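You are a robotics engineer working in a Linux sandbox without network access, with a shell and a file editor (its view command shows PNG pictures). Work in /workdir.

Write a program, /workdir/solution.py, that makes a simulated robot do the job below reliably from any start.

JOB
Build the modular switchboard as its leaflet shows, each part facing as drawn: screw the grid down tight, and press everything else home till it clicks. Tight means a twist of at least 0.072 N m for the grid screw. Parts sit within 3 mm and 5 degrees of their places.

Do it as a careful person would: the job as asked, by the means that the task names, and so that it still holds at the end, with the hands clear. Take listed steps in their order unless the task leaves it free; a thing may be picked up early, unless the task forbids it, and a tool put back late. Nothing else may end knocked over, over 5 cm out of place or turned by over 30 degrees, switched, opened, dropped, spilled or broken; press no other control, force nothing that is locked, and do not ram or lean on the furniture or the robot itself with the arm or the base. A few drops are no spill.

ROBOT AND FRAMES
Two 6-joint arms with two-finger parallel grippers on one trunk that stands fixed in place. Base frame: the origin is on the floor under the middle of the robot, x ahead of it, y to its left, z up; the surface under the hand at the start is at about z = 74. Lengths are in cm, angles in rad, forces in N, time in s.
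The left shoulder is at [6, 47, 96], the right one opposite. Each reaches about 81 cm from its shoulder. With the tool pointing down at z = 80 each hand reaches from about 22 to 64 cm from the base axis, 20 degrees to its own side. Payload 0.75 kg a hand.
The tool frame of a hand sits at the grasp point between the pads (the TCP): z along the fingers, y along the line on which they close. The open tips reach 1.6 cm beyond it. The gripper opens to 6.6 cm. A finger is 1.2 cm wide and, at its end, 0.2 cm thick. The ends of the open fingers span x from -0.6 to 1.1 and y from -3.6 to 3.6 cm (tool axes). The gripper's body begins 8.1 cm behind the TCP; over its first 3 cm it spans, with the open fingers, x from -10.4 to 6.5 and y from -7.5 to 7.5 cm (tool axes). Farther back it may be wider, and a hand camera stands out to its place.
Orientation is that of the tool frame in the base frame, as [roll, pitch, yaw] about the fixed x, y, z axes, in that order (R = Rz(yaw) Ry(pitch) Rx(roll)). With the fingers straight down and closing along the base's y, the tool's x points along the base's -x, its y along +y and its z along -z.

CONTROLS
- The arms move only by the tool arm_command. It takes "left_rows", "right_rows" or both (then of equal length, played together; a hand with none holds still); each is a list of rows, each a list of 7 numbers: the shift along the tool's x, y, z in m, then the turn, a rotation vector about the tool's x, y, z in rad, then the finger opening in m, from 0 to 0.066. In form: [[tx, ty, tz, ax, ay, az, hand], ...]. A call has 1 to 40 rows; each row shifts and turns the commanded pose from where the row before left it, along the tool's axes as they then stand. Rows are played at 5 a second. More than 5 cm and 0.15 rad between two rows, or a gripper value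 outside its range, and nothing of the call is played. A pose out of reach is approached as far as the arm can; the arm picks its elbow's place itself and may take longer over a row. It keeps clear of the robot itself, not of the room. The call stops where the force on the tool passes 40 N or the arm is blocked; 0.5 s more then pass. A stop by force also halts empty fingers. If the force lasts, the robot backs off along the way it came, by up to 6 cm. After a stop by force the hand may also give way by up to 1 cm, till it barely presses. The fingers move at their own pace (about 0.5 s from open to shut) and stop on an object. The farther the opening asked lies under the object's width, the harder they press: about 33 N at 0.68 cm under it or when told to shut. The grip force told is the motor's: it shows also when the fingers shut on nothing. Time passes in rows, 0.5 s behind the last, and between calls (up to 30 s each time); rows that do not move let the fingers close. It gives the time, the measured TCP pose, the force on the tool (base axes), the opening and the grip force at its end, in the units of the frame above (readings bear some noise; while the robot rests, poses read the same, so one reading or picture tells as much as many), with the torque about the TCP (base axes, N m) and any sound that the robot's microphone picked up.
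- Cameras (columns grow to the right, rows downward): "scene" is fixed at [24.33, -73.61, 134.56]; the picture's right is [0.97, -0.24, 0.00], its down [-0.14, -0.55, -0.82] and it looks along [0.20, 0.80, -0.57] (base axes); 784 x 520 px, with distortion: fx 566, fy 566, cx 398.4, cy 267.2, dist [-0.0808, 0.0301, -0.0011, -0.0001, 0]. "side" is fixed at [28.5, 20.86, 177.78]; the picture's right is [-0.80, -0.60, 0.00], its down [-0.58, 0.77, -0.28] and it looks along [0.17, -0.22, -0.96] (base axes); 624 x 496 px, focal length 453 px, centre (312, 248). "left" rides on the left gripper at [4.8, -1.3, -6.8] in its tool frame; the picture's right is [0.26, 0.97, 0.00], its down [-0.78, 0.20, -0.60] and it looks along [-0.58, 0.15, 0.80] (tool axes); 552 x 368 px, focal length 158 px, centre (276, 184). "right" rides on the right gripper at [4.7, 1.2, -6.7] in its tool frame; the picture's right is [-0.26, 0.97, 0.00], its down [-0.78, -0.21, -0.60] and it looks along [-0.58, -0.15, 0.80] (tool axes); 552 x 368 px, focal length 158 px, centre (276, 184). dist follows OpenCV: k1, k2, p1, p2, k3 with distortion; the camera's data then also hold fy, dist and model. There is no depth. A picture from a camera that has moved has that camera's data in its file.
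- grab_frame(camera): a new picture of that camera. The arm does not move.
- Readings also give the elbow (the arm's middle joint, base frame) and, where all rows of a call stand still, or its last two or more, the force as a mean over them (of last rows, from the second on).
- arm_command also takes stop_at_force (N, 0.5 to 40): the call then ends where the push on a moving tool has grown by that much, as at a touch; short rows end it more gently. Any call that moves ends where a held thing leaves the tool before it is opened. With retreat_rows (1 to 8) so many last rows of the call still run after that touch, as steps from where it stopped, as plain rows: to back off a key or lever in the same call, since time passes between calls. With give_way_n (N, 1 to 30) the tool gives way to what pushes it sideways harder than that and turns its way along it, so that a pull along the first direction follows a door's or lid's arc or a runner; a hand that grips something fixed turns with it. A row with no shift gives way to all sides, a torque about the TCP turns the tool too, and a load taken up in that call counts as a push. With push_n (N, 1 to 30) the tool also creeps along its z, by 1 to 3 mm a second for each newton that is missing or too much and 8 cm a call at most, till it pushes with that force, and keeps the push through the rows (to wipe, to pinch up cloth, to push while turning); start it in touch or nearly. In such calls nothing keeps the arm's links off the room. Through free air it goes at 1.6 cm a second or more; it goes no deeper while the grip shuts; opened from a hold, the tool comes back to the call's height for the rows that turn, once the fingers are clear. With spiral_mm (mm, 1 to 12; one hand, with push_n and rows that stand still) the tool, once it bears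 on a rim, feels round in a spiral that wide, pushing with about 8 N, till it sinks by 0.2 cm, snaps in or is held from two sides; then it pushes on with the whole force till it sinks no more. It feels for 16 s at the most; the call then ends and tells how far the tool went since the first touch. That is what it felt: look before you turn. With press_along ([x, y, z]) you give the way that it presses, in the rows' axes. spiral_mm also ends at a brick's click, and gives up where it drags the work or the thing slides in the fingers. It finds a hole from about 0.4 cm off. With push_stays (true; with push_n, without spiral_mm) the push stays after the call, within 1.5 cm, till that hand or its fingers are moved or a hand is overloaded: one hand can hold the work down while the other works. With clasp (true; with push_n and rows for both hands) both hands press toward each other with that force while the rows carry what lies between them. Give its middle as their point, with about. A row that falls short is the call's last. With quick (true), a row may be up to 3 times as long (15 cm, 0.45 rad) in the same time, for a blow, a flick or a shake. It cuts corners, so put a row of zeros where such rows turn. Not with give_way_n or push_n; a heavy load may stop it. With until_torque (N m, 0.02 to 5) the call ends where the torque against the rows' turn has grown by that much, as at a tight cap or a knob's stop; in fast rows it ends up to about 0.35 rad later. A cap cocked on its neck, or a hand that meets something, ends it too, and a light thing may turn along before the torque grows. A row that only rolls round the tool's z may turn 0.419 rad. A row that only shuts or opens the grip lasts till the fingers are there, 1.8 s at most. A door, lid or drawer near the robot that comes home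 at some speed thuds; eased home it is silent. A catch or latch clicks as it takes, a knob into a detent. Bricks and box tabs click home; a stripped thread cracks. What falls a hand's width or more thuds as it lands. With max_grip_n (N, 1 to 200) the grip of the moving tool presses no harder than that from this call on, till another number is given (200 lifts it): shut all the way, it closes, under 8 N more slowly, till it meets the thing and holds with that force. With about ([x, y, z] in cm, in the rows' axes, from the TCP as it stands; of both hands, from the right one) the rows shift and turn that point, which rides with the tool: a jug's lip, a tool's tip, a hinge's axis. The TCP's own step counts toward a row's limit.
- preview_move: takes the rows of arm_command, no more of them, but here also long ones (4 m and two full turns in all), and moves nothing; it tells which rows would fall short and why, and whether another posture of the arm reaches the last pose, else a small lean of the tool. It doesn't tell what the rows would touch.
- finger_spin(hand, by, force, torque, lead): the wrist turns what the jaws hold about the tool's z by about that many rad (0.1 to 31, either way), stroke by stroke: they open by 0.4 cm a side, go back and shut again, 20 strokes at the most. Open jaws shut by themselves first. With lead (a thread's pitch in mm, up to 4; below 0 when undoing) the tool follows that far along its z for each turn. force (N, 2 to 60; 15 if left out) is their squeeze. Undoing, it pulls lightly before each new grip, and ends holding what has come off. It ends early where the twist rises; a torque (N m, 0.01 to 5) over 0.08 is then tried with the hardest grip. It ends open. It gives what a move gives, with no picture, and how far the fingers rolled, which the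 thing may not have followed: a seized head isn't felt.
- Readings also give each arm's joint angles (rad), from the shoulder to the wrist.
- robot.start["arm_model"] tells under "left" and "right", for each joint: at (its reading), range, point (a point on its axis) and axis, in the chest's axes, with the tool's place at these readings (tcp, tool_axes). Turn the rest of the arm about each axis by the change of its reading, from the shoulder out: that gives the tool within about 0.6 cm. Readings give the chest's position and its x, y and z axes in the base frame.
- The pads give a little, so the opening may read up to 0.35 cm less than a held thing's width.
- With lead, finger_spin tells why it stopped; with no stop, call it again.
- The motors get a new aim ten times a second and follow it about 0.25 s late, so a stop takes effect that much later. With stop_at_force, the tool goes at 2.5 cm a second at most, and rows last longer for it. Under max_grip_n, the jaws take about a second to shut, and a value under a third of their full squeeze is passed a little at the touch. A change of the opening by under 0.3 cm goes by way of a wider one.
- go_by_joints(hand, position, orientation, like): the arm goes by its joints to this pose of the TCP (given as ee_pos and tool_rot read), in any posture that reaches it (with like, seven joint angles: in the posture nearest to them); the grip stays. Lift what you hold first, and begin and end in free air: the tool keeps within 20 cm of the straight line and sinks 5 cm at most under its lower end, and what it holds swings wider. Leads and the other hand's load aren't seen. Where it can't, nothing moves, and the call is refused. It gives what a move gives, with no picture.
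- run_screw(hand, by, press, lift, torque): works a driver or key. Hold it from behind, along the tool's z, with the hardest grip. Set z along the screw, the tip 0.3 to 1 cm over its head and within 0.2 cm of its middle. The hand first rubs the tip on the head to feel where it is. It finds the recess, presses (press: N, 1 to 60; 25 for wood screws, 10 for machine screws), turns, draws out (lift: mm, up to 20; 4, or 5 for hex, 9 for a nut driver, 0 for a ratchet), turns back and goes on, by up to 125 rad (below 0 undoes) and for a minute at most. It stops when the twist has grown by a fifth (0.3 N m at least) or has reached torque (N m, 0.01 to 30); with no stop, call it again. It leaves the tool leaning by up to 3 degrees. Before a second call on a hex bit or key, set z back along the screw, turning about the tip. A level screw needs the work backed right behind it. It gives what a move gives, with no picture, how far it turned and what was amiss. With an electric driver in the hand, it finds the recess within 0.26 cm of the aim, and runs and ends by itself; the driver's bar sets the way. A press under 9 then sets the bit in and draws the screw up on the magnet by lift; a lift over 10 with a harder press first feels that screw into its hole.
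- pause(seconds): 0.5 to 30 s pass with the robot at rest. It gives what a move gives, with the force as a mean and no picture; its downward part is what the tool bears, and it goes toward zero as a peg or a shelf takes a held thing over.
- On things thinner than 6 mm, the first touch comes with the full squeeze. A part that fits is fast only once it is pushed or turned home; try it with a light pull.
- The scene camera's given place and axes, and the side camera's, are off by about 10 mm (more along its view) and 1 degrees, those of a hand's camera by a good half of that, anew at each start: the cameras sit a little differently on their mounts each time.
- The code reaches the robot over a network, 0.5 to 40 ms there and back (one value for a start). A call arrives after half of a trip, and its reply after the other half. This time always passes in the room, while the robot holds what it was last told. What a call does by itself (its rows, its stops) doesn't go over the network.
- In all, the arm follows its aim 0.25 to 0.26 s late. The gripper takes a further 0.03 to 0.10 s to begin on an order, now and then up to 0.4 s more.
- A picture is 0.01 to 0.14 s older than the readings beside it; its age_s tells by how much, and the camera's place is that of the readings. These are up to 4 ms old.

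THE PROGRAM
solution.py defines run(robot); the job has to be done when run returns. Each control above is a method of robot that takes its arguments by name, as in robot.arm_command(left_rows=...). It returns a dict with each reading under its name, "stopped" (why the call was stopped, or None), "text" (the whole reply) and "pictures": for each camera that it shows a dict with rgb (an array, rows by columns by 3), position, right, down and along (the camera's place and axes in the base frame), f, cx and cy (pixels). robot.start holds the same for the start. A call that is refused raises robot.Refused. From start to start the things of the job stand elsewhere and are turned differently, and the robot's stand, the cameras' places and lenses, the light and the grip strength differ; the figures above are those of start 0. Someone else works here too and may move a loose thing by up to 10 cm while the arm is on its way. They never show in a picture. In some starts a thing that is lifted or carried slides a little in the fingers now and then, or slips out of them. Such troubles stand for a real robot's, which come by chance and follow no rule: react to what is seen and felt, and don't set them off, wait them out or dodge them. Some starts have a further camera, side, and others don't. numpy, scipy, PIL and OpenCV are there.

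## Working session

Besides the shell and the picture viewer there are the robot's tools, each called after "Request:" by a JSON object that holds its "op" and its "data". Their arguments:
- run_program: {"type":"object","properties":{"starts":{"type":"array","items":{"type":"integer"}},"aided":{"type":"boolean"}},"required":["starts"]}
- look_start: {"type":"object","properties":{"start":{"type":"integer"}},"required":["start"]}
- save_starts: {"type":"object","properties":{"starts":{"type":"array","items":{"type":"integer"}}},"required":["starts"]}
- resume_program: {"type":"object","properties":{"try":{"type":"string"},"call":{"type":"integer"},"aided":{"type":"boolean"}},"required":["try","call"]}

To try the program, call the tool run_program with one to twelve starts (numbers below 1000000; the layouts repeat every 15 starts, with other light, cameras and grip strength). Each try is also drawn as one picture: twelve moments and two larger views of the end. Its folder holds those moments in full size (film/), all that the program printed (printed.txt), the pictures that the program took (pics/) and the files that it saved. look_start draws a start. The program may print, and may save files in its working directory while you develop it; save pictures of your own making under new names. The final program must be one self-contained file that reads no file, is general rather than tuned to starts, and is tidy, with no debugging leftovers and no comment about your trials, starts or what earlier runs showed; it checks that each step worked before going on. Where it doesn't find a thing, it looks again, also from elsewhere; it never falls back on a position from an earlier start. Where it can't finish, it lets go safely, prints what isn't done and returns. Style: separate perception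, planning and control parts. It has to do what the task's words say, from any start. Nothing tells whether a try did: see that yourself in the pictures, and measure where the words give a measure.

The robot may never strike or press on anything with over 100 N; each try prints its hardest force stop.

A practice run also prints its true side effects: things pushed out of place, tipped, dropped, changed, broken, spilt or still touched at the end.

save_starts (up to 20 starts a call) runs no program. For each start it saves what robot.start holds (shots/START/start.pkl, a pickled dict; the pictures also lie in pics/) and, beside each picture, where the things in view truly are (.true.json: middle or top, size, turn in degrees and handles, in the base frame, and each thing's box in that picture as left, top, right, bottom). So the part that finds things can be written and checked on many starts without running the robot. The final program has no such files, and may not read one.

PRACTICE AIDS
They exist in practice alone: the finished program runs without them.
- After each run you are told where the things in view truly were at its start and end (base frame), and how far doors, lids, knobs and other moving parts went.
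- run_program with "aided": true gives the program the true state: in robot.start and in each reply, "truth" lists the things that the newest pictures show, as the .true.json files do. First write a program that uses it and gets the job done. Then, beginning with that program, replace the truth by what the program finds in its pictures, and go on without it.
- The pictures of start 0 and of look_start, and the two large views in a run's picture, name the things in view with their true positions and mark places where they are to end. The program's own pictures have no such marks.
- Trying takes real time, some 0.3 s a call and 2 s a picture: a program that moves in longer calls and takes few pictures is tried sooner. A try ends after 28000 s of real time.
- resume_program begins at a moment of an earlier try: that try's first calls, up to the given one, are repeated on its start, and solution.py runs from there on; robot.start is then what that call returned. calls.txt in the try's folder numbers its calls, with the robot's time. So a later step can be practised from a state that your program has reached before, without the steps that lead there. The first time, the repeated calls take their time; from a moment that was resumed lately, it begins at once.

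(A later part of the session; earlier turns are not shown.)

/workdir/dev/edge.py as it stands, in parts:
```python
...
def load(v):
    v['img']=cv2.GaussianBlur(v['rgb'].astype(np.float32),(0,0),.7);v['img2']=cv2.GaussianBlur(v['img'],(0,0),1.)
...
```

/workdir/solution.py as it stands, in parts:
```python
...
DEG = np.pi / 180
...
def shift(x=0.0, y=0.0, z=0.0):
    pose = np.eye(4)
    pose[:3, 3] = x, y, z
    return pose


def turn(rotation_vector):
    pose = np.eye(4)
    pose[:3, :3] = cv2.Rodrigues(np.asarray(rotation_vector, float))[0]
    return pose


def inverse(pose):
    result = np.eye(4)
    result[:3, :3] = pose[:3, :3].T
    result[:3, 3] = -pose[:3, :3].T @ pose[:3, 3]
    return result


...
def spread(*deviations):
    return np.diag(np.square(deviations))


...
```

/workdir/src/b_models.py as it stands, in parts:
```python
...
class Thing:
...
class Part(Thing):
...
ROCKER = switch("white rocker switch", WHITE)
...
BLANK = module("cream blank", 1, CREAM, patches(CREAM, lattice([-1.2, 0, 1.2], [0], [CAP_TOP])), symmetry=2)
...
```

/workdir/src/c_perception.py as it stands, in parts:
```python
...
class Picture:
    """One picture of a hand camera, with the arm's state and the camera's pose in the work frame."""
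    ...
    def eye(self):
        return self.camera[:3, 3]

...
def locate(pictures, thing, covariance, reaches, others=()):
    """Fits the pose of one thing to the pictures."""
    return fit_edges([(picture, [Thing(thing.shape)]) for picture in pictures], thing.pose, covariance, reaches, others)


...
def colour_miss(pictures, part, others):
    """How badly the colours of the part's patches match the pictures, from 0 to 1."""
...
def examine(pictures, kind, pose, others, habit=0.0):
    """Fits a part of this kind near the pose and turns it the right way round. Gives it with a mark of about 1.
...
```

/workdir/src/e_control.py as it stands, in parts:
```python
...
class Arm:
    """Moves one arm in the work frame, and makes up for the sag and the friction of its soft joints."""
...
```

View /workdir/v/a.png

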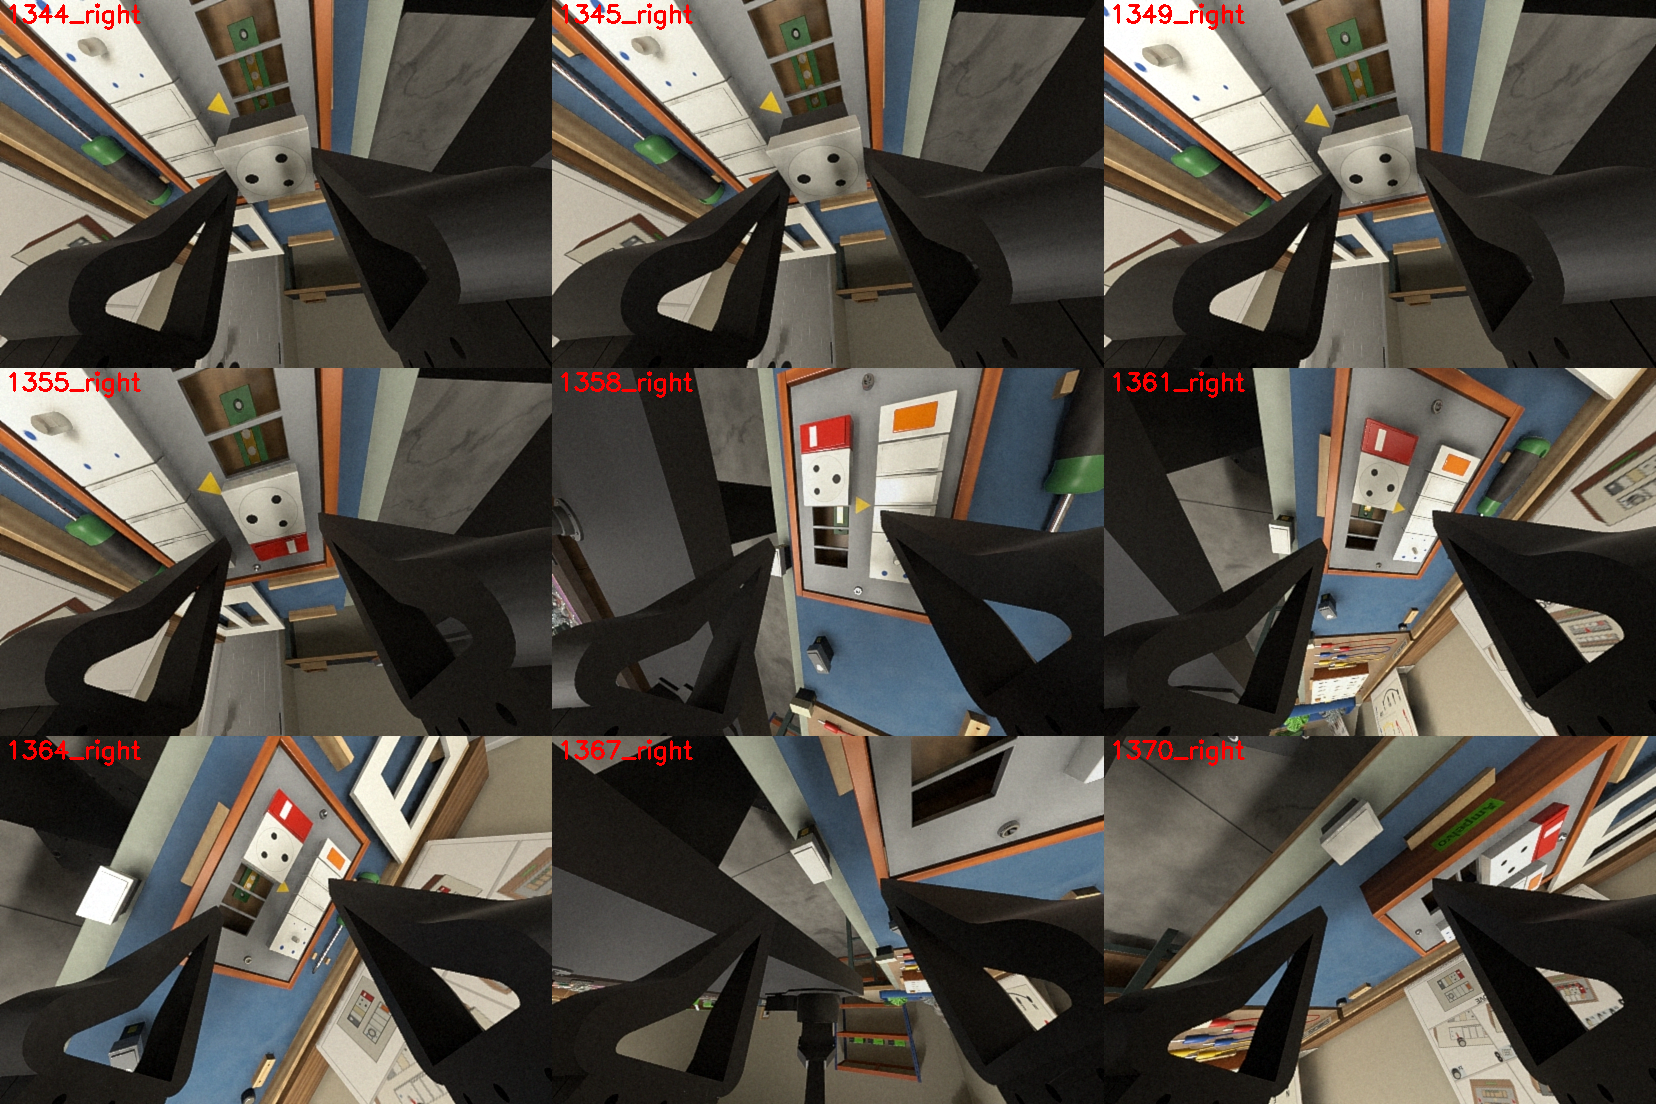

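View /workdir/v/b.png

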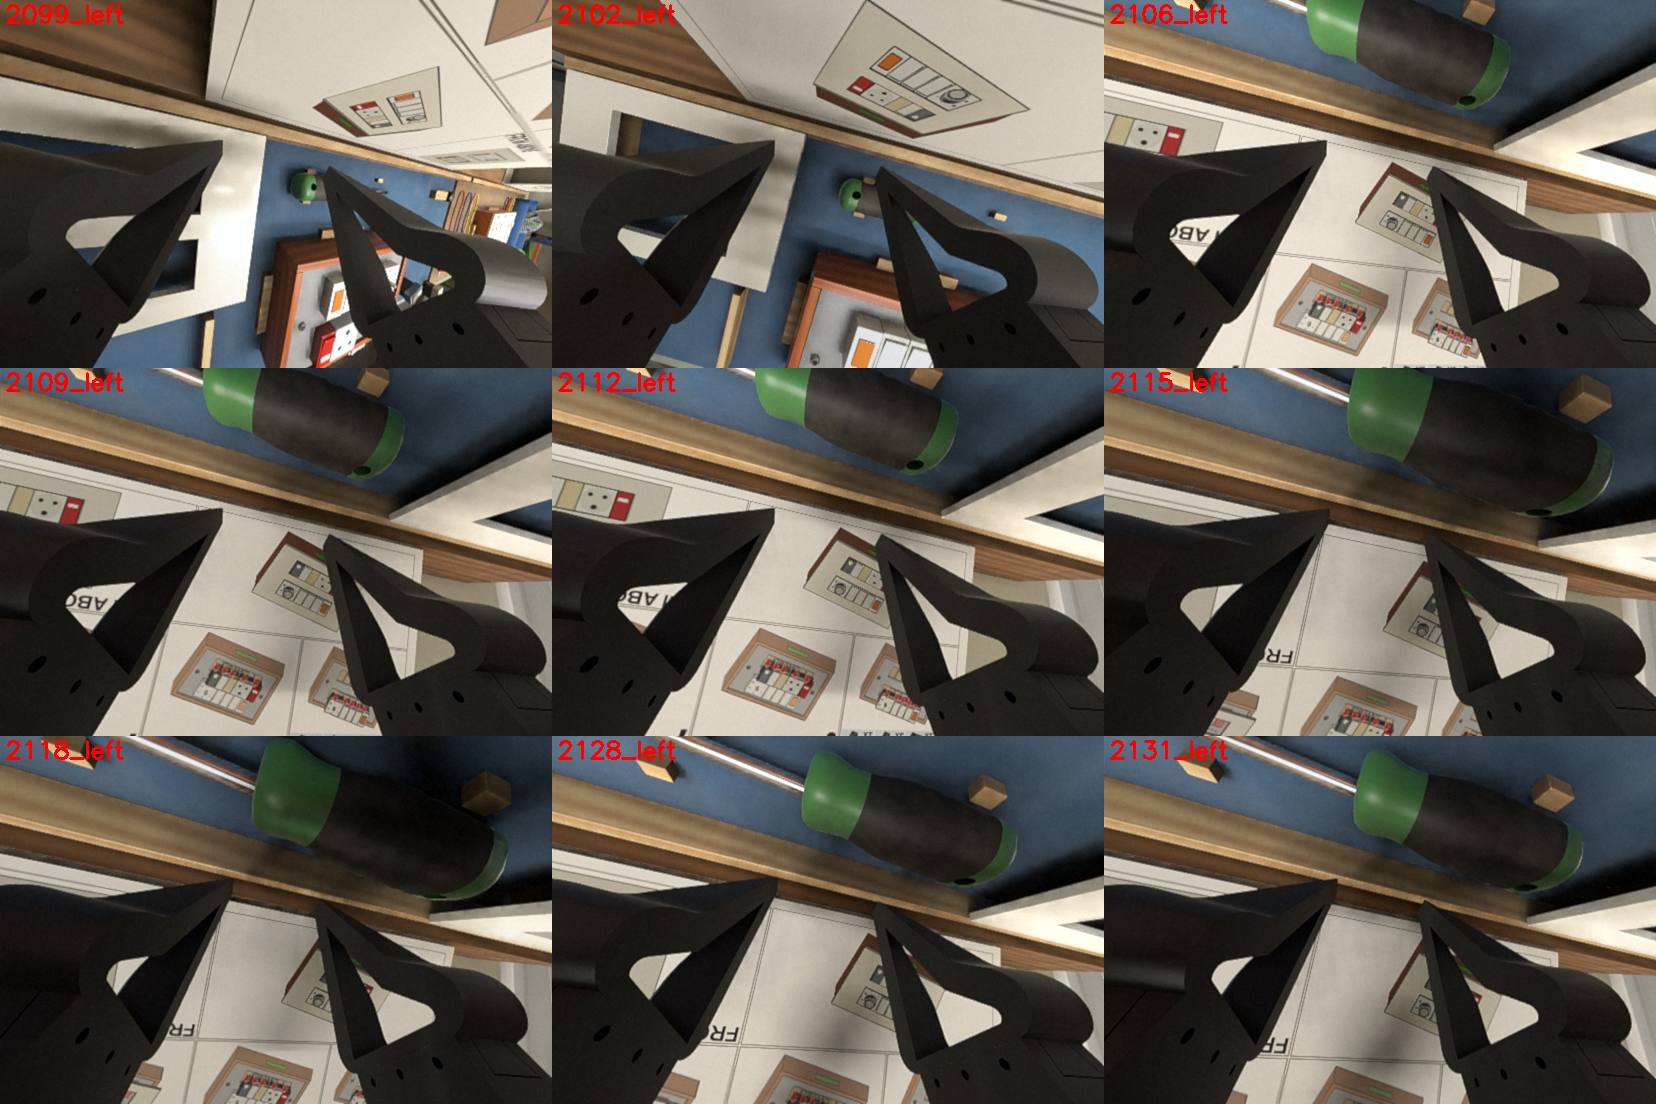

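```bash
cd /workdir && cat > /tmp/a.py <<'EOF'
import cv2,glob,json,os,numpy as np
P=np.array([29.3,-36.9,77.5]);I=[]
for f in sorted(glob.glob('runs/070_start121/pics/*.json'),key=lambda f:int(os.path.basename(f).split('_')[0])):
    d=json.load(open(f))
    if 'along' not in d: continue
    v=P-d['position'];z=v@d['along']
    if z<1: continue
    u=d['cx']+d['f']*(v@d['right'])/z;w=d['cy']+d['f']*(v@d['down'])/z
    if 10<u<542 and 10<w<358 and np.linalg.norm(v)<27:
        im=cv2.imread(glob.glob(f[:-4]+'[pj][np]g')[0]);c=cv2.resize(cv2.getRectSubPix(im,(100,100),(u,w)),None,fx=2,fy=2,interpolation=cv2.INTER_CUBIC)
        cv2.putText(c,os.path.basename(f).split('_')[0]+' %.0f'%np.linalg.norm(v),(3,16),0,0.55,(0,0,255),2);I.append(c)
print(len(I));I=I[:48]
while len(I)%8: I.append(I[0]*0)
cv2.imwrite('v/a.png',np.vstack([np.hstack(I[k:k+8]) for k in range(0,len(I),8)]))
EOF
python3 - < /tmp/a.py; sed -n 140,176p src/f_job.py | grep -v "#dbg"; grep -n "^MAT_X\|^MAT_Y\|MAT_X, MAT_Y =\|^TABLE\|^AREAS\|^BENCH" -A2 src/b_models.py; grep -n "def search_pattern" -A14 src/*.py; grep -n "def examine" -B62 -A24 src/c_perception.py | grep -v "#dbg"; grep -n "^BLANK\|^ROCKER" -A3 src/b_models.py; grep -n "^class Picture" -A48 src/c_perception.py; grep -n "def picture" -A16 src/e_control.py
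```

```text
47
        """Calibrates both arms and finds the parts."""
        for arm in self.arms:
            arm.go(shift(z=4) @ arm.tool)
            arm.go(arm.rest)
        pictures = []
        for arm, ys in zip(self.arms, ((8, 21, 33), (-3, -15, -25, -35))):
            pictures += self.calibrate(arm)
            for row, y in enumerate(ys):
                for x in ((-10, 2, 14) if y < -10 else (-8, 12))[::(-1) ** row]:
                    pictures += self.view([x, y, 2], 19, learn=True)
        mark, driver = recognise(pictures, Part(DRIVER, DRIVER_RESTING), [self.box])
        if mark > LIKELY + 0.1 and DRIVER in self.missing():
            self.adopt(driver)
        self.discover(pictures)
        for x, y in ((13, -10), (12, -34), (2, -19), (-9, -13), (-9, -31), (3, -37), (14, -21), (-12, -2),
                     (11, 27), (-4, 27)):
            if any(kind.plate == (y > 0) for kind in self.missing()):
                pictures += self.view([x, y, 2], 22 if y > 0 else 15)
                self.discover(pictures, np.array([x, y]))
        for lead in self.spot(pictures, self.missing(), None, LIKELY):
            if part := self.identify(lead):
                self.adopt(part)

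    def spot(self, pictures, kinds, around, least=SURE):
        """The parts of these kinds that the pictures show on level ground, anywhere or within 14 cm of a point."""
        found = []
        for big in (True, False):
            areas = self.LOW_AREAS[:1] + self.RACK_AREAS if big else self.LOW_AREAS
            if around is not None:
                areas = [(np.maximum(low, around[:2] - 14), np.minimum(high, around[:2] + 14), z)
                         for low, high, z in areas]
            areas = [area for area in areas if np.less(area[0], area[1]).all()]
            wanted = [kind for kind in kinds if (kind.shape.radius > 8) == big]
            found += find_parts(pictures, wanted, areas, self.scenery() + found, least)
        return found

    def adopt(self, part):
124:MAT_X, MAT_Y = (-12.0, 20.18), (-40.56, 39.55)
125:TABLE_Z, TABLE_FRONT = -1.2, -15.18
126-BOX_X, BOX_Y, BOX_TOP = 8.0, 11.25, 5.0
127-INNER_X, INNER_Y, FLOOR = 7.13, 10.38, 0.66
--
141:BENCH = Shape(
142-    [((MAT_X[0], MAT_Y[0], 0), (MAT_X[0], MAT_Y[1], 0)), ((MAT_X[1], MAT_Y[0], 0), (MAT_X[1], -10, 0)),
143-     ((TABLE_FRONT, -60, TABLE_Z), (TABLE_FRONT, 40, TABLE_Z))] + [((MAT_X[0], y, 0), (17, y, 0)) for y in MAT_Y],
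src/d_planning.py:131:def search_pattern(near):
src/d_planning.py-132-    """Points to look at, each with the camera's distance: three rounds over the bench, outwards from a point."""
src/d_planning.py-133-    views = []
src/d_planning.py-134-    for distance, offset in ((17, 0), (14, 4), (21, -3)):
src/d_planning.py-135-        targets = lattice(np.array([-10, 2, 13]) + offset / 2, np.arange(-36, 37, 9) + offset)
src/d_planning.py-136-        for x, y in [near[:2]] * 3 + sorted(targets, key=lambda target: length(target - near[:2])):
src/d_planning.py-137-            views.append((np.array([x, y, BOX_TOP if abs(x) < BOX_X and abs(y) < BOX_Y else 2]), distance))
src/d_planning.py-138-    return views
src/d_planning.py-139-
src/d_planning.py-140-
src/d_planning.py-141-@functools.cache
src/d_planning.py-142-def grasps(kind):
src/d_planning.py-143-    """Tool poses in the part's frame that hold it, the part's width between the pads, and what speaks against each."""
src/d_planning.py-144-    tools, widths, costs = [], [], []
src/d_planning.py-145-    for (point, line, width), half, pitch in itertools.product(kind.grips, (0, np.pi), np.arange(-180, 180, 6) * DEG):
395-                     low[1] + CELL * (4 * np.arange(columns) + 1.5), [height])
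396-    plane = np.array([[0, CELL, low[0]], [CELL, 0, low[1]], [0, 0, height], [0, 0, 1]])
397-    size = 4 * columns, 4 * rows
398-    total, weights = np.zeros(size[::-1], np.complex64), 0.02
399-    for picture in pictures:
400-        distance = length(coarse - picture.eye)
401-        weight = picture.shows(coarse) * (distance < 36) * (picture.eye[2] - height) / distance * (15 / distance) ** 2
402-        weight[weight > 0] *= ~picture.blocked(coarse[weight > 0], things)
403-        if weight.max() > 0:
404-            lens = np.array([[picture.focal, 0, picture.middle[0]], [0, picture.focal, picture.middle[1]], Z])
405-            flat = cv2.warpPerspective(picture.rgb, lens @ inverse(picture.camera)[:3] @ plane, size,
406-                                       flags=cv2.WARP_INVERSE_MAP | cv2.INTER_LINEAR, borderMode=cv2.BORDER_REPLICATE)
407-            slopes = cv2.Scharr(flat, -1, 0, 1, scale=1 / 32) + 1j * cv2.Scharr(flat, -1, 1, 0, scale=1 / 32)
408-            squares = np.einsum("ijk,ijk->ij", slopes, slopes)
409-            weight = cv2.resize(np.maximum(weight, 0).reshape(rows, columns).astype(np.float32), size)
410-            total += squares * (weight / (abs(squares) + 60))
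411-            weights += weight
412-    return total / weights
413-
414-
415-def top_outline(shape, pose):
416-    """The main edges of a shape as seen from above: their height, and points and directions as complex numbers."""
417-    eye = apply(inverse(pose), 6 * shape.radius * Z)
418-    points, ways = [], []
419-    for start, end in shape.outline(eye):
420-        way = pose[:3, :3] @ (end - start)
421-        count = int(length(way[:2]) / 0.05)
422-        points += [start + (i + 0.5) / count * (end - start) for i in range(count)]
423-        ways += [unit(way[:2])] * count
424-    shown = ~shape.hides(eye, np.array(points))
425-    points, ways = apply(pose, points)[shown], np.array(ways)[shown]
426-    height = np.percentile(points[:, 2], 55, method="nearest")
427-    level = abs(points[:, 2] - height) < 0.3
428-    return round(height, 2), points[level, :2] @ [1, 1j], ways[level] @ [1, 1j]
429-
430-
431-def outline_matches(field, points, ways, sector, count):
432-    """The places (from the field's corner) and the yaws within the sector at which an outline lies best."""
433-    radius = abs(points).max()
434-    stride = 4 if radius > 8 else 1
435-    cell = stride * CELL
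436-    field = field.reshape(len(field) // stride, stride, -1, stride).mean((1, 3))
437-    half = int(radius / cell) + 3
438-    yaws = np.linspace(0, sector, int(sector * radius / (2.5 * cell)) + 1, endpoint=False)
439-    best, best_yaw = np.full(field.shape, -1.0, np.float32), np.zeros(field.shape)
440-    for yaw in yaws:
441-        spots, pattern = points * np.exp(1j * yaw) / cell, np.zeros((2 * half + 1,) * 2, np.complex64)
442-        np.add.at(pattern, tuple(np.round([spots.real, spots.imag]).astype(int) + half), -ways ** 2 * np.exp(2j * yaw))
443-        match = sum(cv2.filter2D(np.ascontiguousarray(of(field)), -1, np.ascontiguousarray(of(pattern)),
444-                                 borderType=cv2.BORDER_CONSTANT) for of in (np.real, np.imag)) / len(points)
445-        best, best_yaw = np.maximum(best, match), np.where(match > best, yaw, best_yaw)
446-    peaks = np.argwhere((best == cv2.dilate(best, np.ones((13, 13)))) & (best > 0.2 / stride ** 0.5))
447-    peaks = peaks[np.argsort(-best[tuple(peaks.T)])[:count]]
448-    return [(peak * cell + (cell - CELL) / 2, best_yaw[tuple(peak)]) for peak in peaks]
449-
450-
451-def nearest_pictures(pictures, thing, count):
452-    points = apply(thing.pose, thing.shape.surface())
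453-    worth = np.array([p.shows(points).mean() / length(p.eye - points.mean(0)) ** 2 for p in pictures])
454-    return [pictures[i] for i in np.argsort(-worth)[:count] if worth[i] > max(0.25 * worth.max(), 3e-4)]
455-
456-
457:def examine(pictures, kind, pose, others, habit=0.0):
458-    """Fits a part of this kind near the pose and turns it the right way round. Gives it with a mark of about 1.
459-
460-    The habit is by how much another way round must look better than the given one.
461-    """
462-    pictures = nearest_pictures(pictures, Thing(kind.shape, pose), 6)
463-    turns = kind.turns(kind.outlines)[:kind.outlines // kind.symmetry]
464-    if min(colour_miss(pictures, Part(kind, pose @ t), others) for t in turns) > 0.66:
465-        return 0.0, None
466-    tilt = 0.01 if tilt_of(pose) < 0.05 or kind is DRIVER else 0.1
467-    scale = pictures[0].focal / length(pictures[0].eye - pose[:3, 3])
468-    reaches = [reach for reach in (9, 6, 4) if reach < scale * (0.3 + 0.04 * kind.shape.radius)] + [3, 2]
469-    about_foot = lever(-HANDLE * pose[:3, 2] * (kind is DRIVER))
470-    covariance = about_foot @ spread(0.3, 0.3, 0.04 + tilt, tilt, tilt, 0.1) @ about_foot.T
471-    fits = [locate(pictures, Thing(kind.shape, pose @ shift(z=along)), covariance, reaches, others)
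472-            for along in ((0, 0.8, -0.8, 1.6) if kind is DRIVER else (0,))]
473-    pose = max(fits, key=lambda fit: fit.share).pose
474-    unhidden = sum(len(edge_points(picture, Thing(kind.shape, pose), [])[0]) for picture in pictures)
475-    marked = []
476-    for t in turns:
477-        fit = locate(pictures, Thing(kind.shape, pose @ t), covariance / 4, [2], others)
478-        part = Part(kind, fit.pose)
479-        if kind in FACING_SIGNS and tilt_of(pose) < 0.5:
480-            part.evidence = FACING_SIGNS[kind](pictures, part, others)
481-        share = fit.found / max(fit.sought + 3, 0.75 * unhidden)
311:ROCKER = switch("white rocker switch", WHITE)
312-RED, BELL = switch("red power switch", CRIMSON), switch("grey bell push", GREY)
313:BLANK = module("cream blank", 1, CREAM, patches(CREAM, lattice([-1.2, 0, 1.2], [0], [CAP_TOP])), symmetry=2)
314-AMBER = module("amber indicator", 1, WHITE,
315-               patches(ORANGE, ring(0.6, 3.6, (0, 180))) + patches(WHITE, ring(1.8, CAP_TOP, (0, 180))), symmetry=2)
316-FAN = module("fan regulator", 2, WHITE, patches(BLUE, FAN_DOTS[:2]) + patches(WHITE, SOCKET_HOLES),
8:class Picture:
9-    """One picture of a hand camera, with the arm's state and the camera's pose in the work frame."""
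10-
11-    def __init__(self, shot, joints, opening, mount, camera):
12-        self.rgb = cv2.GaussianBlur(np.asarray(shot["rgb"], np.float32), (0, 0), 0.7)
13-        self.focal = shot["f"]
14-        self.middle = np.array([shot["cx"], shot["cy"]]) - 0.5
15-        self.size = np.array(self.rgb.shape[1::-1])
16-        self.joints, self.opening, self.mount, self.camera = joints, opening, mount, camera
17-        fingers = np.zeros(self.rgb.shape[:2], np.uint8)
18-        for corners in self.project(apply(self.tool, finger_corners(opening))):
19-            for piece in np.concatenate([corners[:-1], corners[1:]], 1):
20-                cv2.fillConvexPoly(fingers, cv2.convexHull(np.round(piece).astype(np.int32)), 1)
21-        self.fingers = cv2.dilate(fingers, np.ones((9, 9), np.uint8)) > 0
22-
23-    @property
24-    def eye(self):
25-        return self.camera[:3, 3]
26-
27-    @property
28-    def tool(self):
29-        return self.camera @ inverse(self.mount)
30-
31-    def project(self, points):
32-        local = (points - self.eye) @ self.camera[:3, :3]
33-        return local[..., :2] / np.maximum(local[..., 2:], 0.02) * self.focal + self.middle
34-
35-    def shows(self, points):
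36-        """Whether the points lie in the picture, and off the fingers or between them."""
37-        pixels, tool = self.project(points), self.tool
38-        inside = np.clip(pixels, 4, self.size - 5)
39-        between = (abs((points - tool[:3, 3]) @ tool[:3, :3]) < [4, self.opening / 2 + 0.25, 3]).all(-1)
40-        covered = self.fingers[inside[..., 1].astype(int), inside[..., 0].astype(int)]
41-        return (inside == pixels).all(-1) & (between | ~covered)
42-
43-    def colours(self, pixels):
44-        flat = pixels.reshape(-1, 2).astype(np.float32)
45-        padded = np.resize(flat, (len(flat) // 1024 + 1, 1024, 2))
46-        values = cv2.remap(self.rgb, padded, None, cv2.INTER_LINEAR, borderMode=cv2.BORDER_REPLICATE)
47-        return values.reshape(-1, 3)[:len(flat)].reshape(pixels.shape[:-1] + (3,))
48-
49-    def tones(self, points):
50-        return np.log(self.colours(self.project(points)) + 8) @ TONES
51-
52-    @functools.cached_property
53-    def mat_tone(self):
54-        points = lattice(np.arange(MAT_X[0] + 0.7, MAT_X[1]), np.arange(MAT_Y[0] + 0.5, MAT_Y[1]), [0])
55-        points = points[self.shows(points)]
56-        points = points[~self.blocked(points, [Thing(BOX)], 0.3)]
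187:    def picture(self):
188-        shot = self.robot.grab_frame(camera=self.side)["pictures"][self.side]
189-        return Picture(shot, self.q, self.width, self.calibration.mount, self.calibration.camera(self.q)[0])
```

View /workdir/v/a.png

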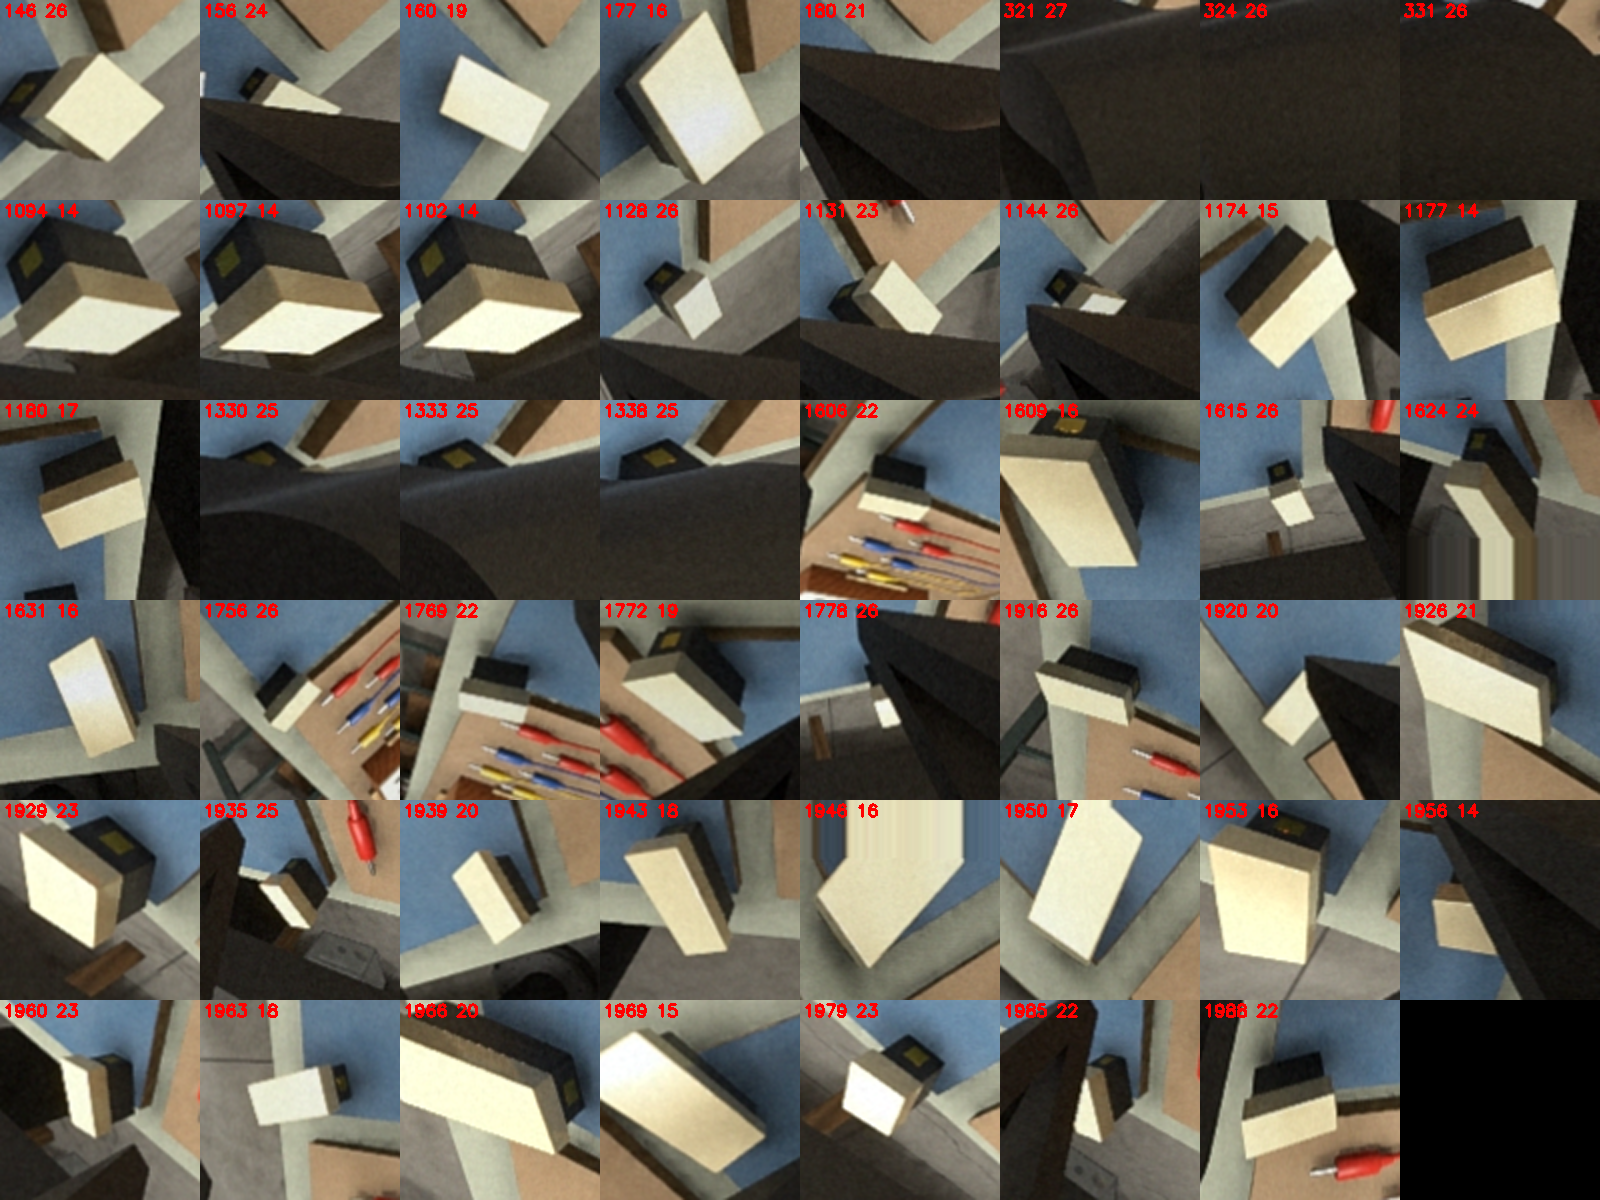

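```bash
cd /workdir && cat > /tmp/a.py <<'EOF'
import json,glob,pickle
from solution import *
import solution
np.set_printoptions(precision=2,suppress=True,linewidth=200)
st=pickle.load(open(sorted(glob.glob('shots/*/start.pkl'))[0],'rb'))
class Stub: start=st
mount=Arm(Stub,'right',{}).calibration.mount
def pic(n):
    d=json.load(open(f'runs/070_start121/pics/{n:03d}_right.json'));d['rgb']=cv2.imread(glob.glob(f'runs/070_start121/pics/{n:03d}_right.[pj][np]g')[0])[...,::-1]
    T=np.eye(4);T[:3,:3]=np.array([d['right'],d['down'],d['along']]).T;T[:3,3]=np.subtract(d['position'],[40.2,2.0,75.2])
    return Picture(d,None,6.5,mount,T)
def one(a):
    n,true=a;p=pic(n);best=None
    for _ in range(1):
        fits=[locate([p],Thing(BLANK.shape,shift(x,y)@true),spread(.5,.5,.4,.04,.04,.08),(9,6,4,3,2),[]) for x in(-1,0,1) for y in(-1,0,1)]
        f=max(fits,key=lambda f:f.share)
    p.camera=true@inverse(f.pose)@p.camera
    return n,p,f.share
for true,N,sets in ((shift(-10.9,-38.9)@turn(193*DEG*Z),(146,160,177,1174,1177,1180,1609,1631,1939,1943,1950,1953,1963,1969),((146,160),(146,160,177),(1174,1177,1180),(1631,1939,1943),(1950,1953,1963),(1609,1969,1631))),(shift(-13.5,-8.2,-1.2)@turn(88*DEG*Z),(1361,1364,1367,1370),((1364,1367,1370),))):
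    P={n:(p,s) for n,p,s in map(one,[(n,true) for n in N])}
    for S in [(n,) for n in N]+list(sets):
        ps=[P[n][0] for n in S];r=[examine(ps,k,true,[]) for k in(BLANK,ROCKER)]
        print(S,round(P[S[0]][1],2),'blank %.2f rocker %.2f'%(r[0][0],r[1][0]),'ev',r[1][1] and round(r[1][1].evidence,1),'miss',[round(colour_miss(ps,Part(k,true),[]),2) for k in(BLANK,ROCKER)])
EOF
time python3 - < /tmp/a.py; sed -n 481,484p src/c_perception.py; grep -n "def colour_miss" -A24 src/c_perception.py; grep -n "    def view" -A24 src/f_job.py | grep -v "#dbg"; sed -n 62,109p src/e_control.py | grep -v "#dbg"; grep -n "    def fit" -A26 src/f_job.py | grep -v "#dbg"; grep -n "^def switch" -A8 src/b_models.py
```

```text
(146,) 0.97 blank 0.86 rocker 0.80 ev 0.4 miss [0.28, 0.31]
(160,) 1.0 blank 0.58 rocker 1.00 ev 0.0 miss [0.57, 0.15]
(177,) 0.65 blank 0.00 rocker 0.67 ev 12.0 miss [0.69, 0.21]
(1174,) 1.0 blank 0.85 rocker 0.89 ev 0.1 miss [0.35, 0.29]
(1177,) 0.96 blank 1.04 rocker 0.59 ev 2.3 miss [0.11, 0.55]
(1180,) 0.98 blank 1.04 rocker 0.63 ev 0.1 miss [0.13, 0.53]
(1609,) 0.98 blank 1.07 rocker 0.65 ev 3.6 miss [0.11, 0.53]
(1631,) 1.0 blank 0.63 rocker 0.84 ev 0.2 miss [0.53, 0.3]
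(1939,) 1.0 blank 0.81 rocker 0.68 ev 0.4 miss [0.37, 0.52]
(1943,) 0.98 blank 1.05 rocker 0.55 ev 0.4 miss [0.12, 0.62]
(1950,) 0.85 blank 0.54 rocker 0.77 ev 0.0 miss [0.49, 0.26]
(1953,) 0.58 blank 0.54 rocker 0.34 ev 2.2 miss [0.26, 0.41]
(1963,) 1.0 blank 0.63 rocker 1.07 ev 0.0 miss [0.55, 0.14]
(1969,) 0.95 blank 0.88 rocker 0.57 ev 2.5 miss [0.26, 0.49]
(146, 160) 0.97 blank 0.68 rocker 0.99 ev 0.4 miss [0.51, 0.18]
(146, 160, 177) 0.97 blank 0.46 rocker 0.87 ev 12.4 miss [0.6, 0.19]
(1174, 1177, 1180) 1.0 blank 1.02 rocker 0.72 ev 2.3 miss [0.19, 0.46]
(1631, 1939, 1943) 1.0 blank 0.83 rocker 0.77 ev 0.2 miss [0.38, 0.43]
(1950, 1953, 1963) 0.85 blank 0.59 rocker 0.73 ev 2.2 miss [0.43, 0.27]
(1609, 1969, 1631) 0.98 blank 0.88 rocker 0.77 ev 0.3 miss [0.33, 0.43]
(1361,) 0.87 blank 0.44 rocker 0.86 ev 0.0 miss [0.6, 0.18]
(1364,) 0.87 blank 0.00 rocker 0.78 ev 6.6 miss [0.77, 0.28]
(1367,) 0.92 blank 0.49 rocker 0.98 ev 6.9 miss [0.63, 0.14]
(1370,) 0.78 blank 0.37 rocker 0.63 ev 12.0 miss [0.56, 0.29]
(1364, 1367, 1370) 0.87 blank 0.46 rocker 0.83 ev 1.5 miss [0.62, 0.25]
        share = fit.found / max(fit.sought + 3, 0.75 * unhidden)
        marked.append((share + 0.25 - colour_miss(pictures, part, others), part))
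    return max(marked, key=lambda entry: entry[0] + 0.1 * entry[1].evidence + habit * (entry is marked[0]))

340:def colour_miss(pictures, part, others):
341-    """How badly the colours of the part's patches match the pictures, from 0 to 1."""
342-    spots = np.array(part.kind.patches)
343-    points, normals = apply(part.pose, spots[:, :3]), spots[:, 3:6] @ part.pose[:3, :3].T
344-    upright = 1 - np.maximum(normals[:, 2:], 0)
345-    expected, tolerance = spots[:, 6:9] - upright * [0.9, 0, 0], spots[:, 9:] + upright * [0.3, 0.1, 0.02]
346-    misses, weights = np.zeros(len(spots)), np.zeros(len(spots))
347-    for picture in pictures:
348-        sight = picture.eye - points
349-        weight = picture.shows(points) * np.maximum((unit(sight) * normals).sum(1) - 0.3, 0) * (20 / length(sight)) ** 3
350-        weight *= ~picture.blocked(points + 0.05 * normals, [part, *others])
351-        errors = picture.tones(points) - picture.mat_tone - expected
352-        hand_shadow = np.interp(length(sight).mean(), [9, 18], [0.9, 0.1])
353-        errors[:, 0] -= np.clip(weight @ errors[:, 0] / (weight.sum() + 1e-9), -hand_shadow, 0.1)
354-        squares = ((errors / tolerance) ** 2).sum(1)
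355-        misses, weights = misses + weight * squares / (squares + 4), weights + weight
356-    counts = np.minimum(weights, 0.5 * weights.max()) * (1 - 0.7 * upright[:, 0])
357-    return float(counts @ (misses / (weights + 1e-9)) / counts.sum()) if counts.any() else 1.0
358-
359-
360-def rocker_evidence(pictures, part, others):
361-    """The log odds that a rocker's raised end, whose walls lie in shade, is where its pose has it."""
362-    evidence = 0.0
363-    for picture in pictures:
364-        side = np.sign(apply(inverse(part.pose), picture.eye)[1])
121:    def view(self, target, distance, learn=False, sides=(), across=None, avoid=()):
122-        """Takes a picture of the target, if either arm can: from above, or slanted by one of the given sides.
123-
124-        Where a line across is given, the picture's long side follows it.
125-        """
126-        for farther, arm in itertools.product((0, 1.5, 3, 5), sorted(self.arms, key=lambda arm: arm is not self.arm)):
127-            tools = viewpoints(arm, target, distance + farther, [*self.things(), Thing(CLUTTER), *avoid])
128-            if len(tools):
129-                cameras = tools @ arm.calibration.mount
130-                slants = unit(cameras[:, :3, 3] - target) * [1, 1, 0]
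131-                askew = 2 * np.min([length(slants - side) for side in sides], 0) if sides else length(tools[:, :2, 2])
132-                if across is not None:
133-                    askew += 2 * length(np.cross(cameras[:, :3, 0], across))
134-                self.use(arm)
135-                self.travel(tools[np.argmin(length(arm.calibration.joints(tools) - arm.q) + 4 * askew)], avoid)
136-                return [self.look(learn)]
137-        return []
138-
139-    def survey(self):
140-        """Calibrates both arms and finds the parts."""
141-        for arm in self.arms:
142-            arm.go(shift(z=4) @ arm.tool)
143-            arm.go(arm.rest)
144-        pictures = []
145-        for arm, ys in zip(self.arms, ((8, 21, 33), (-3, -15, -25, -35))):

    @property
    def slide(self):
        """How far the load has slid out from between the pads."""
        return (apply(inverse(self.load.pose), PAD) - apply(inverse(self.purchase), PAD))[2]

    @property
    def strained(self):
        """Whether the force on the tool is more than the joints' friction can feign."""
        return length(self.force) > 28

    def twist_about(self, point):
        """The torque on the tool about the upright through the point, in N m."""
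        return (self.torque + np.cross(self.tool[:3, 3] - point, self.force) / 100)[2]

    def body(self):
        """Points on the hand and on what it holds, with their margins."""
        points, margins = hand_points(max(self.width, self.opening), self.calibration.mount)
        if self.load:
            held = apply(self.load.pose, self.load.shape.surface())
            points, margins = np.r_[points, held], np.r_[margins, np.zeros(len(held))]
        return points, margins

    def aims(self, joints):
        """The aims that draw the joints through these angles; the first one only takes up the slack."""
        at, aims = self.q, []
        for q in joints:
            levers = self.linkage.weight_levers(q)
            pull = np.clip((q - at) / 0.001, -1, 1)
            lead = self.trim + self.SAG * levers + pull * (self.FRICTION + self.LOAD_FRICTION * abs(levers))
            aims += [q + lead] if aims else [at + lead, q + lead]
            at = np.where(abs(pull) < 1, at, q)
        return aims

    def play(self, steps, **options):
        """Sends rows for these steps in the tool's axes."""
        rows = [[*np.round(np.divide(step, [100, 100, 100, 1, 1, 1]), 7).tolist(), self.opening / 100]
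                for step in steps]
        for first in range(0, len(rows), 40):
            try:
                self.on_reply(self.robot.arm_command(**{self.side + "_rows": rows[first:first + 40]}, **options))
            except self.robot.Refused as refusal:
                self.aim = None
                raise Failure("the robot refused a move") from refusal
            if self.stopped:
                self.aim = None
                return

284:def switch(name, colour):
285-    plate = block(1.92, 0.9, CAP_TOP, 3.63) + block(0.6, 0.9, CAP_TOP, 3.75, 1.3) + block(0.3, 0.9, CAP_TOP, 3.83, 1.6)
286-    marks = patches(WHITE, [(-0.9, 0, 3.63)]) + patches(colour, [(0.3, 0, 3.65), (1.1, 0, 3.75)])
287-    return module(name, 1, colour, marks, solids=plate)
288-
289-
290-def bar(name, colour):
291-    shape = Shape(frame(0.9, 3.5, 0, 1) + frame(0.39, 2.07, 1, 1.35) + both(lambda s: circle(0.27, 1, 0, s * PEG_Y)),
292-                  block(0.9, 3.5, 0, 1) + block(0.39, 2.07, 1, 1.35))
real	0m2.220s
user	0m2.246s
sys	0m0.100s
```

```bash
cd /workdir && grep -n "let_go(" src/f_job.py; grep -n "self.bring(" -B4 -A12 src/f_job.py | grep -v "#dbg"; grep -n "def feel_down" -A14 src/f_job.py; sed -n 141,150p src/b_models.py; grep -n "^def ring" -A4 src/*.py; for d in $(ls -d bak/src_0[5-7]*); do n=${d##*_}; echo $n $(stat -c %y $d | cut -c12-19) $(ls -d runs/${n}_* 2>/dev/null| wc -l) $(for r in runs/${n}_*; do tail -1 $r/calls.txt 2>/dev/null | awk '{printf "%d ",$2}'; done); done
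```

```text
422:    def let_go(self, pose):
457:        self.loose.append(self.let_go(place))
656:                seat.part = self.let_go(carry.goal if seat.kind is SCREW else self.place_of(seat) @ twist)
884:        self.loose.append(self.let_go(place))
868-            self.run_down(seat)
869-
870-    def install(self, seat):
871-        if seat.part is None:
872:            self.bring(seat)
873-        self.fasten(seat)
875-
876-    def feel_down(self, place):
877-        """Lowers a load that hangs in the fingers in an unknown way till it touches the mat, and leaves it there."""
878-        arm = self.arm
879-        tool = place @ inverse(arm.load.pose)
880-        self.travel(within_reach(arm, shift(z=min(arm.load.shape.radius, 14)) @ tool))
881-        ground = apply(place, arm.load.shape.corners())[:, 2].min()
882-        drop = -arm.tool[2, :3] * (apply(arm.tool, FINGERTIP)[2] - ground - 0.5)
883-        arm.play([np.r_[drop / 30, 0, 0, 0]] * 30, stop_at_force=12)
884-        self.loose.append(self.let_go(place))
876:    def feel_down(self, place):
877-        """Lowers a load that hangs in the fingers in an unknown way till it touches the mat, and leaves it there."""
878-        arm = self.arm
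879-        tool = place @ inverse(arm.load.pose)
880-        self.travel(within_reach(arm, shift(z=min(arm.load.shape.radius, 14)) @ tool))
881-        ground = apply(place, arm.load.shape.corners())[:, 2].min()
882-        drop = -arm.tool[2, :3] * (apply(arm.tool, FINGERTIP)[2] - ground - 0.5)
883-        arm.play([np.r_[drop / 30, 0, 0, 0]] * 30, stop_at_force=12)
884-        self.loose.append(self.let_go(place))
885-        self.lose(self.loose[-1])
886-
887-
888-class Driving:
889-    """One hand turns a screw with the upright screwdriver while the other one's camera guides its tip."""
890-
BENCH = Shape(
    [((MAT_X[0], MAT_Y[0], 0), (MAT_X[0], MAT_Y[1], 0)), ((MAT_X[1], MAT_Y[0], 0), (MAT_X[1], -10, 0)),
     ((TABLE_FRONT, -60, TABLE_Z), (TABLE_FRONT, 40, TABLE_Z))] + [((MAT_X[0], y, 0), (17, y, 0)) for y in MAT_Y],
    span(MAT_X, MAT_Y, (TABLE_Z, 0)) + span((TABLE_FRONT, 28), (-90, 43), (-5, TABLE_Z)))

RACK_TOP, HOLDER_FLOOR = 2.2, 0.5
CHOCKS = both(lambda s: block(0.65, 4.6, 0, 0.9, 8.65 * s) + block(4.1, 0.65, 0, 0.9, 0, 11.9 * s))
RACK_PLACES = [(-4, 27, RACK_TOP), (11.6, 27, RACK_TOP)]
RACKS = both(lambda s: sum((block(5.8, 1.0, 0, z, x, y + 8.5 * s) for x, y, z in RACK_PLACES), []))
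DRIVER_REST = sum((block(0.3, 0.6, 0, 0.8, x, y) for x in (13.4, 17.2) for y in (-6.5, 8.07)), [])
src/b_models.py:301:def ring(radius, z, angles=(0, 90, 180, 270)):
src/b_models.py-302-    return [(radius * np.cos(angle * DEG), radius * np.sin(angle * DEG), z) for angle in angles]
src/b_models.py-303-
src/b_models.py-304-
src/b_models.py-305-def all_round(height, width):
050 20:58:02 1 686
051 22:31:14 12 1501 602 982 1078 677 1048 1145 306 727 1142 972 627
054 23:07:06 1 1136
057 00:29:21 12 2565 722 2167 338 3202 1761 620 3200 939 2360 699 2153
064 02:23:29 12 3006 1837 3200 3014 788 3200 3207 3087 3083 3207 3206 680
067 04:29:24 12 3100 2227 2036 1872 3100 2176 3100 2376 2498 2406 1949 2205
068 06:01:20 12 1801 2300 2786 1814 2018 2059 1874 1865 2186 2473 1074 1651
069 07:05:49 12 2029 2913 2960 2794 1859 1963 2146 1942 1856 2147 2694 2451
070 08:21:12 10 1859 2104 2155 1898 1963 2540 2596 4102 1978 3255
```

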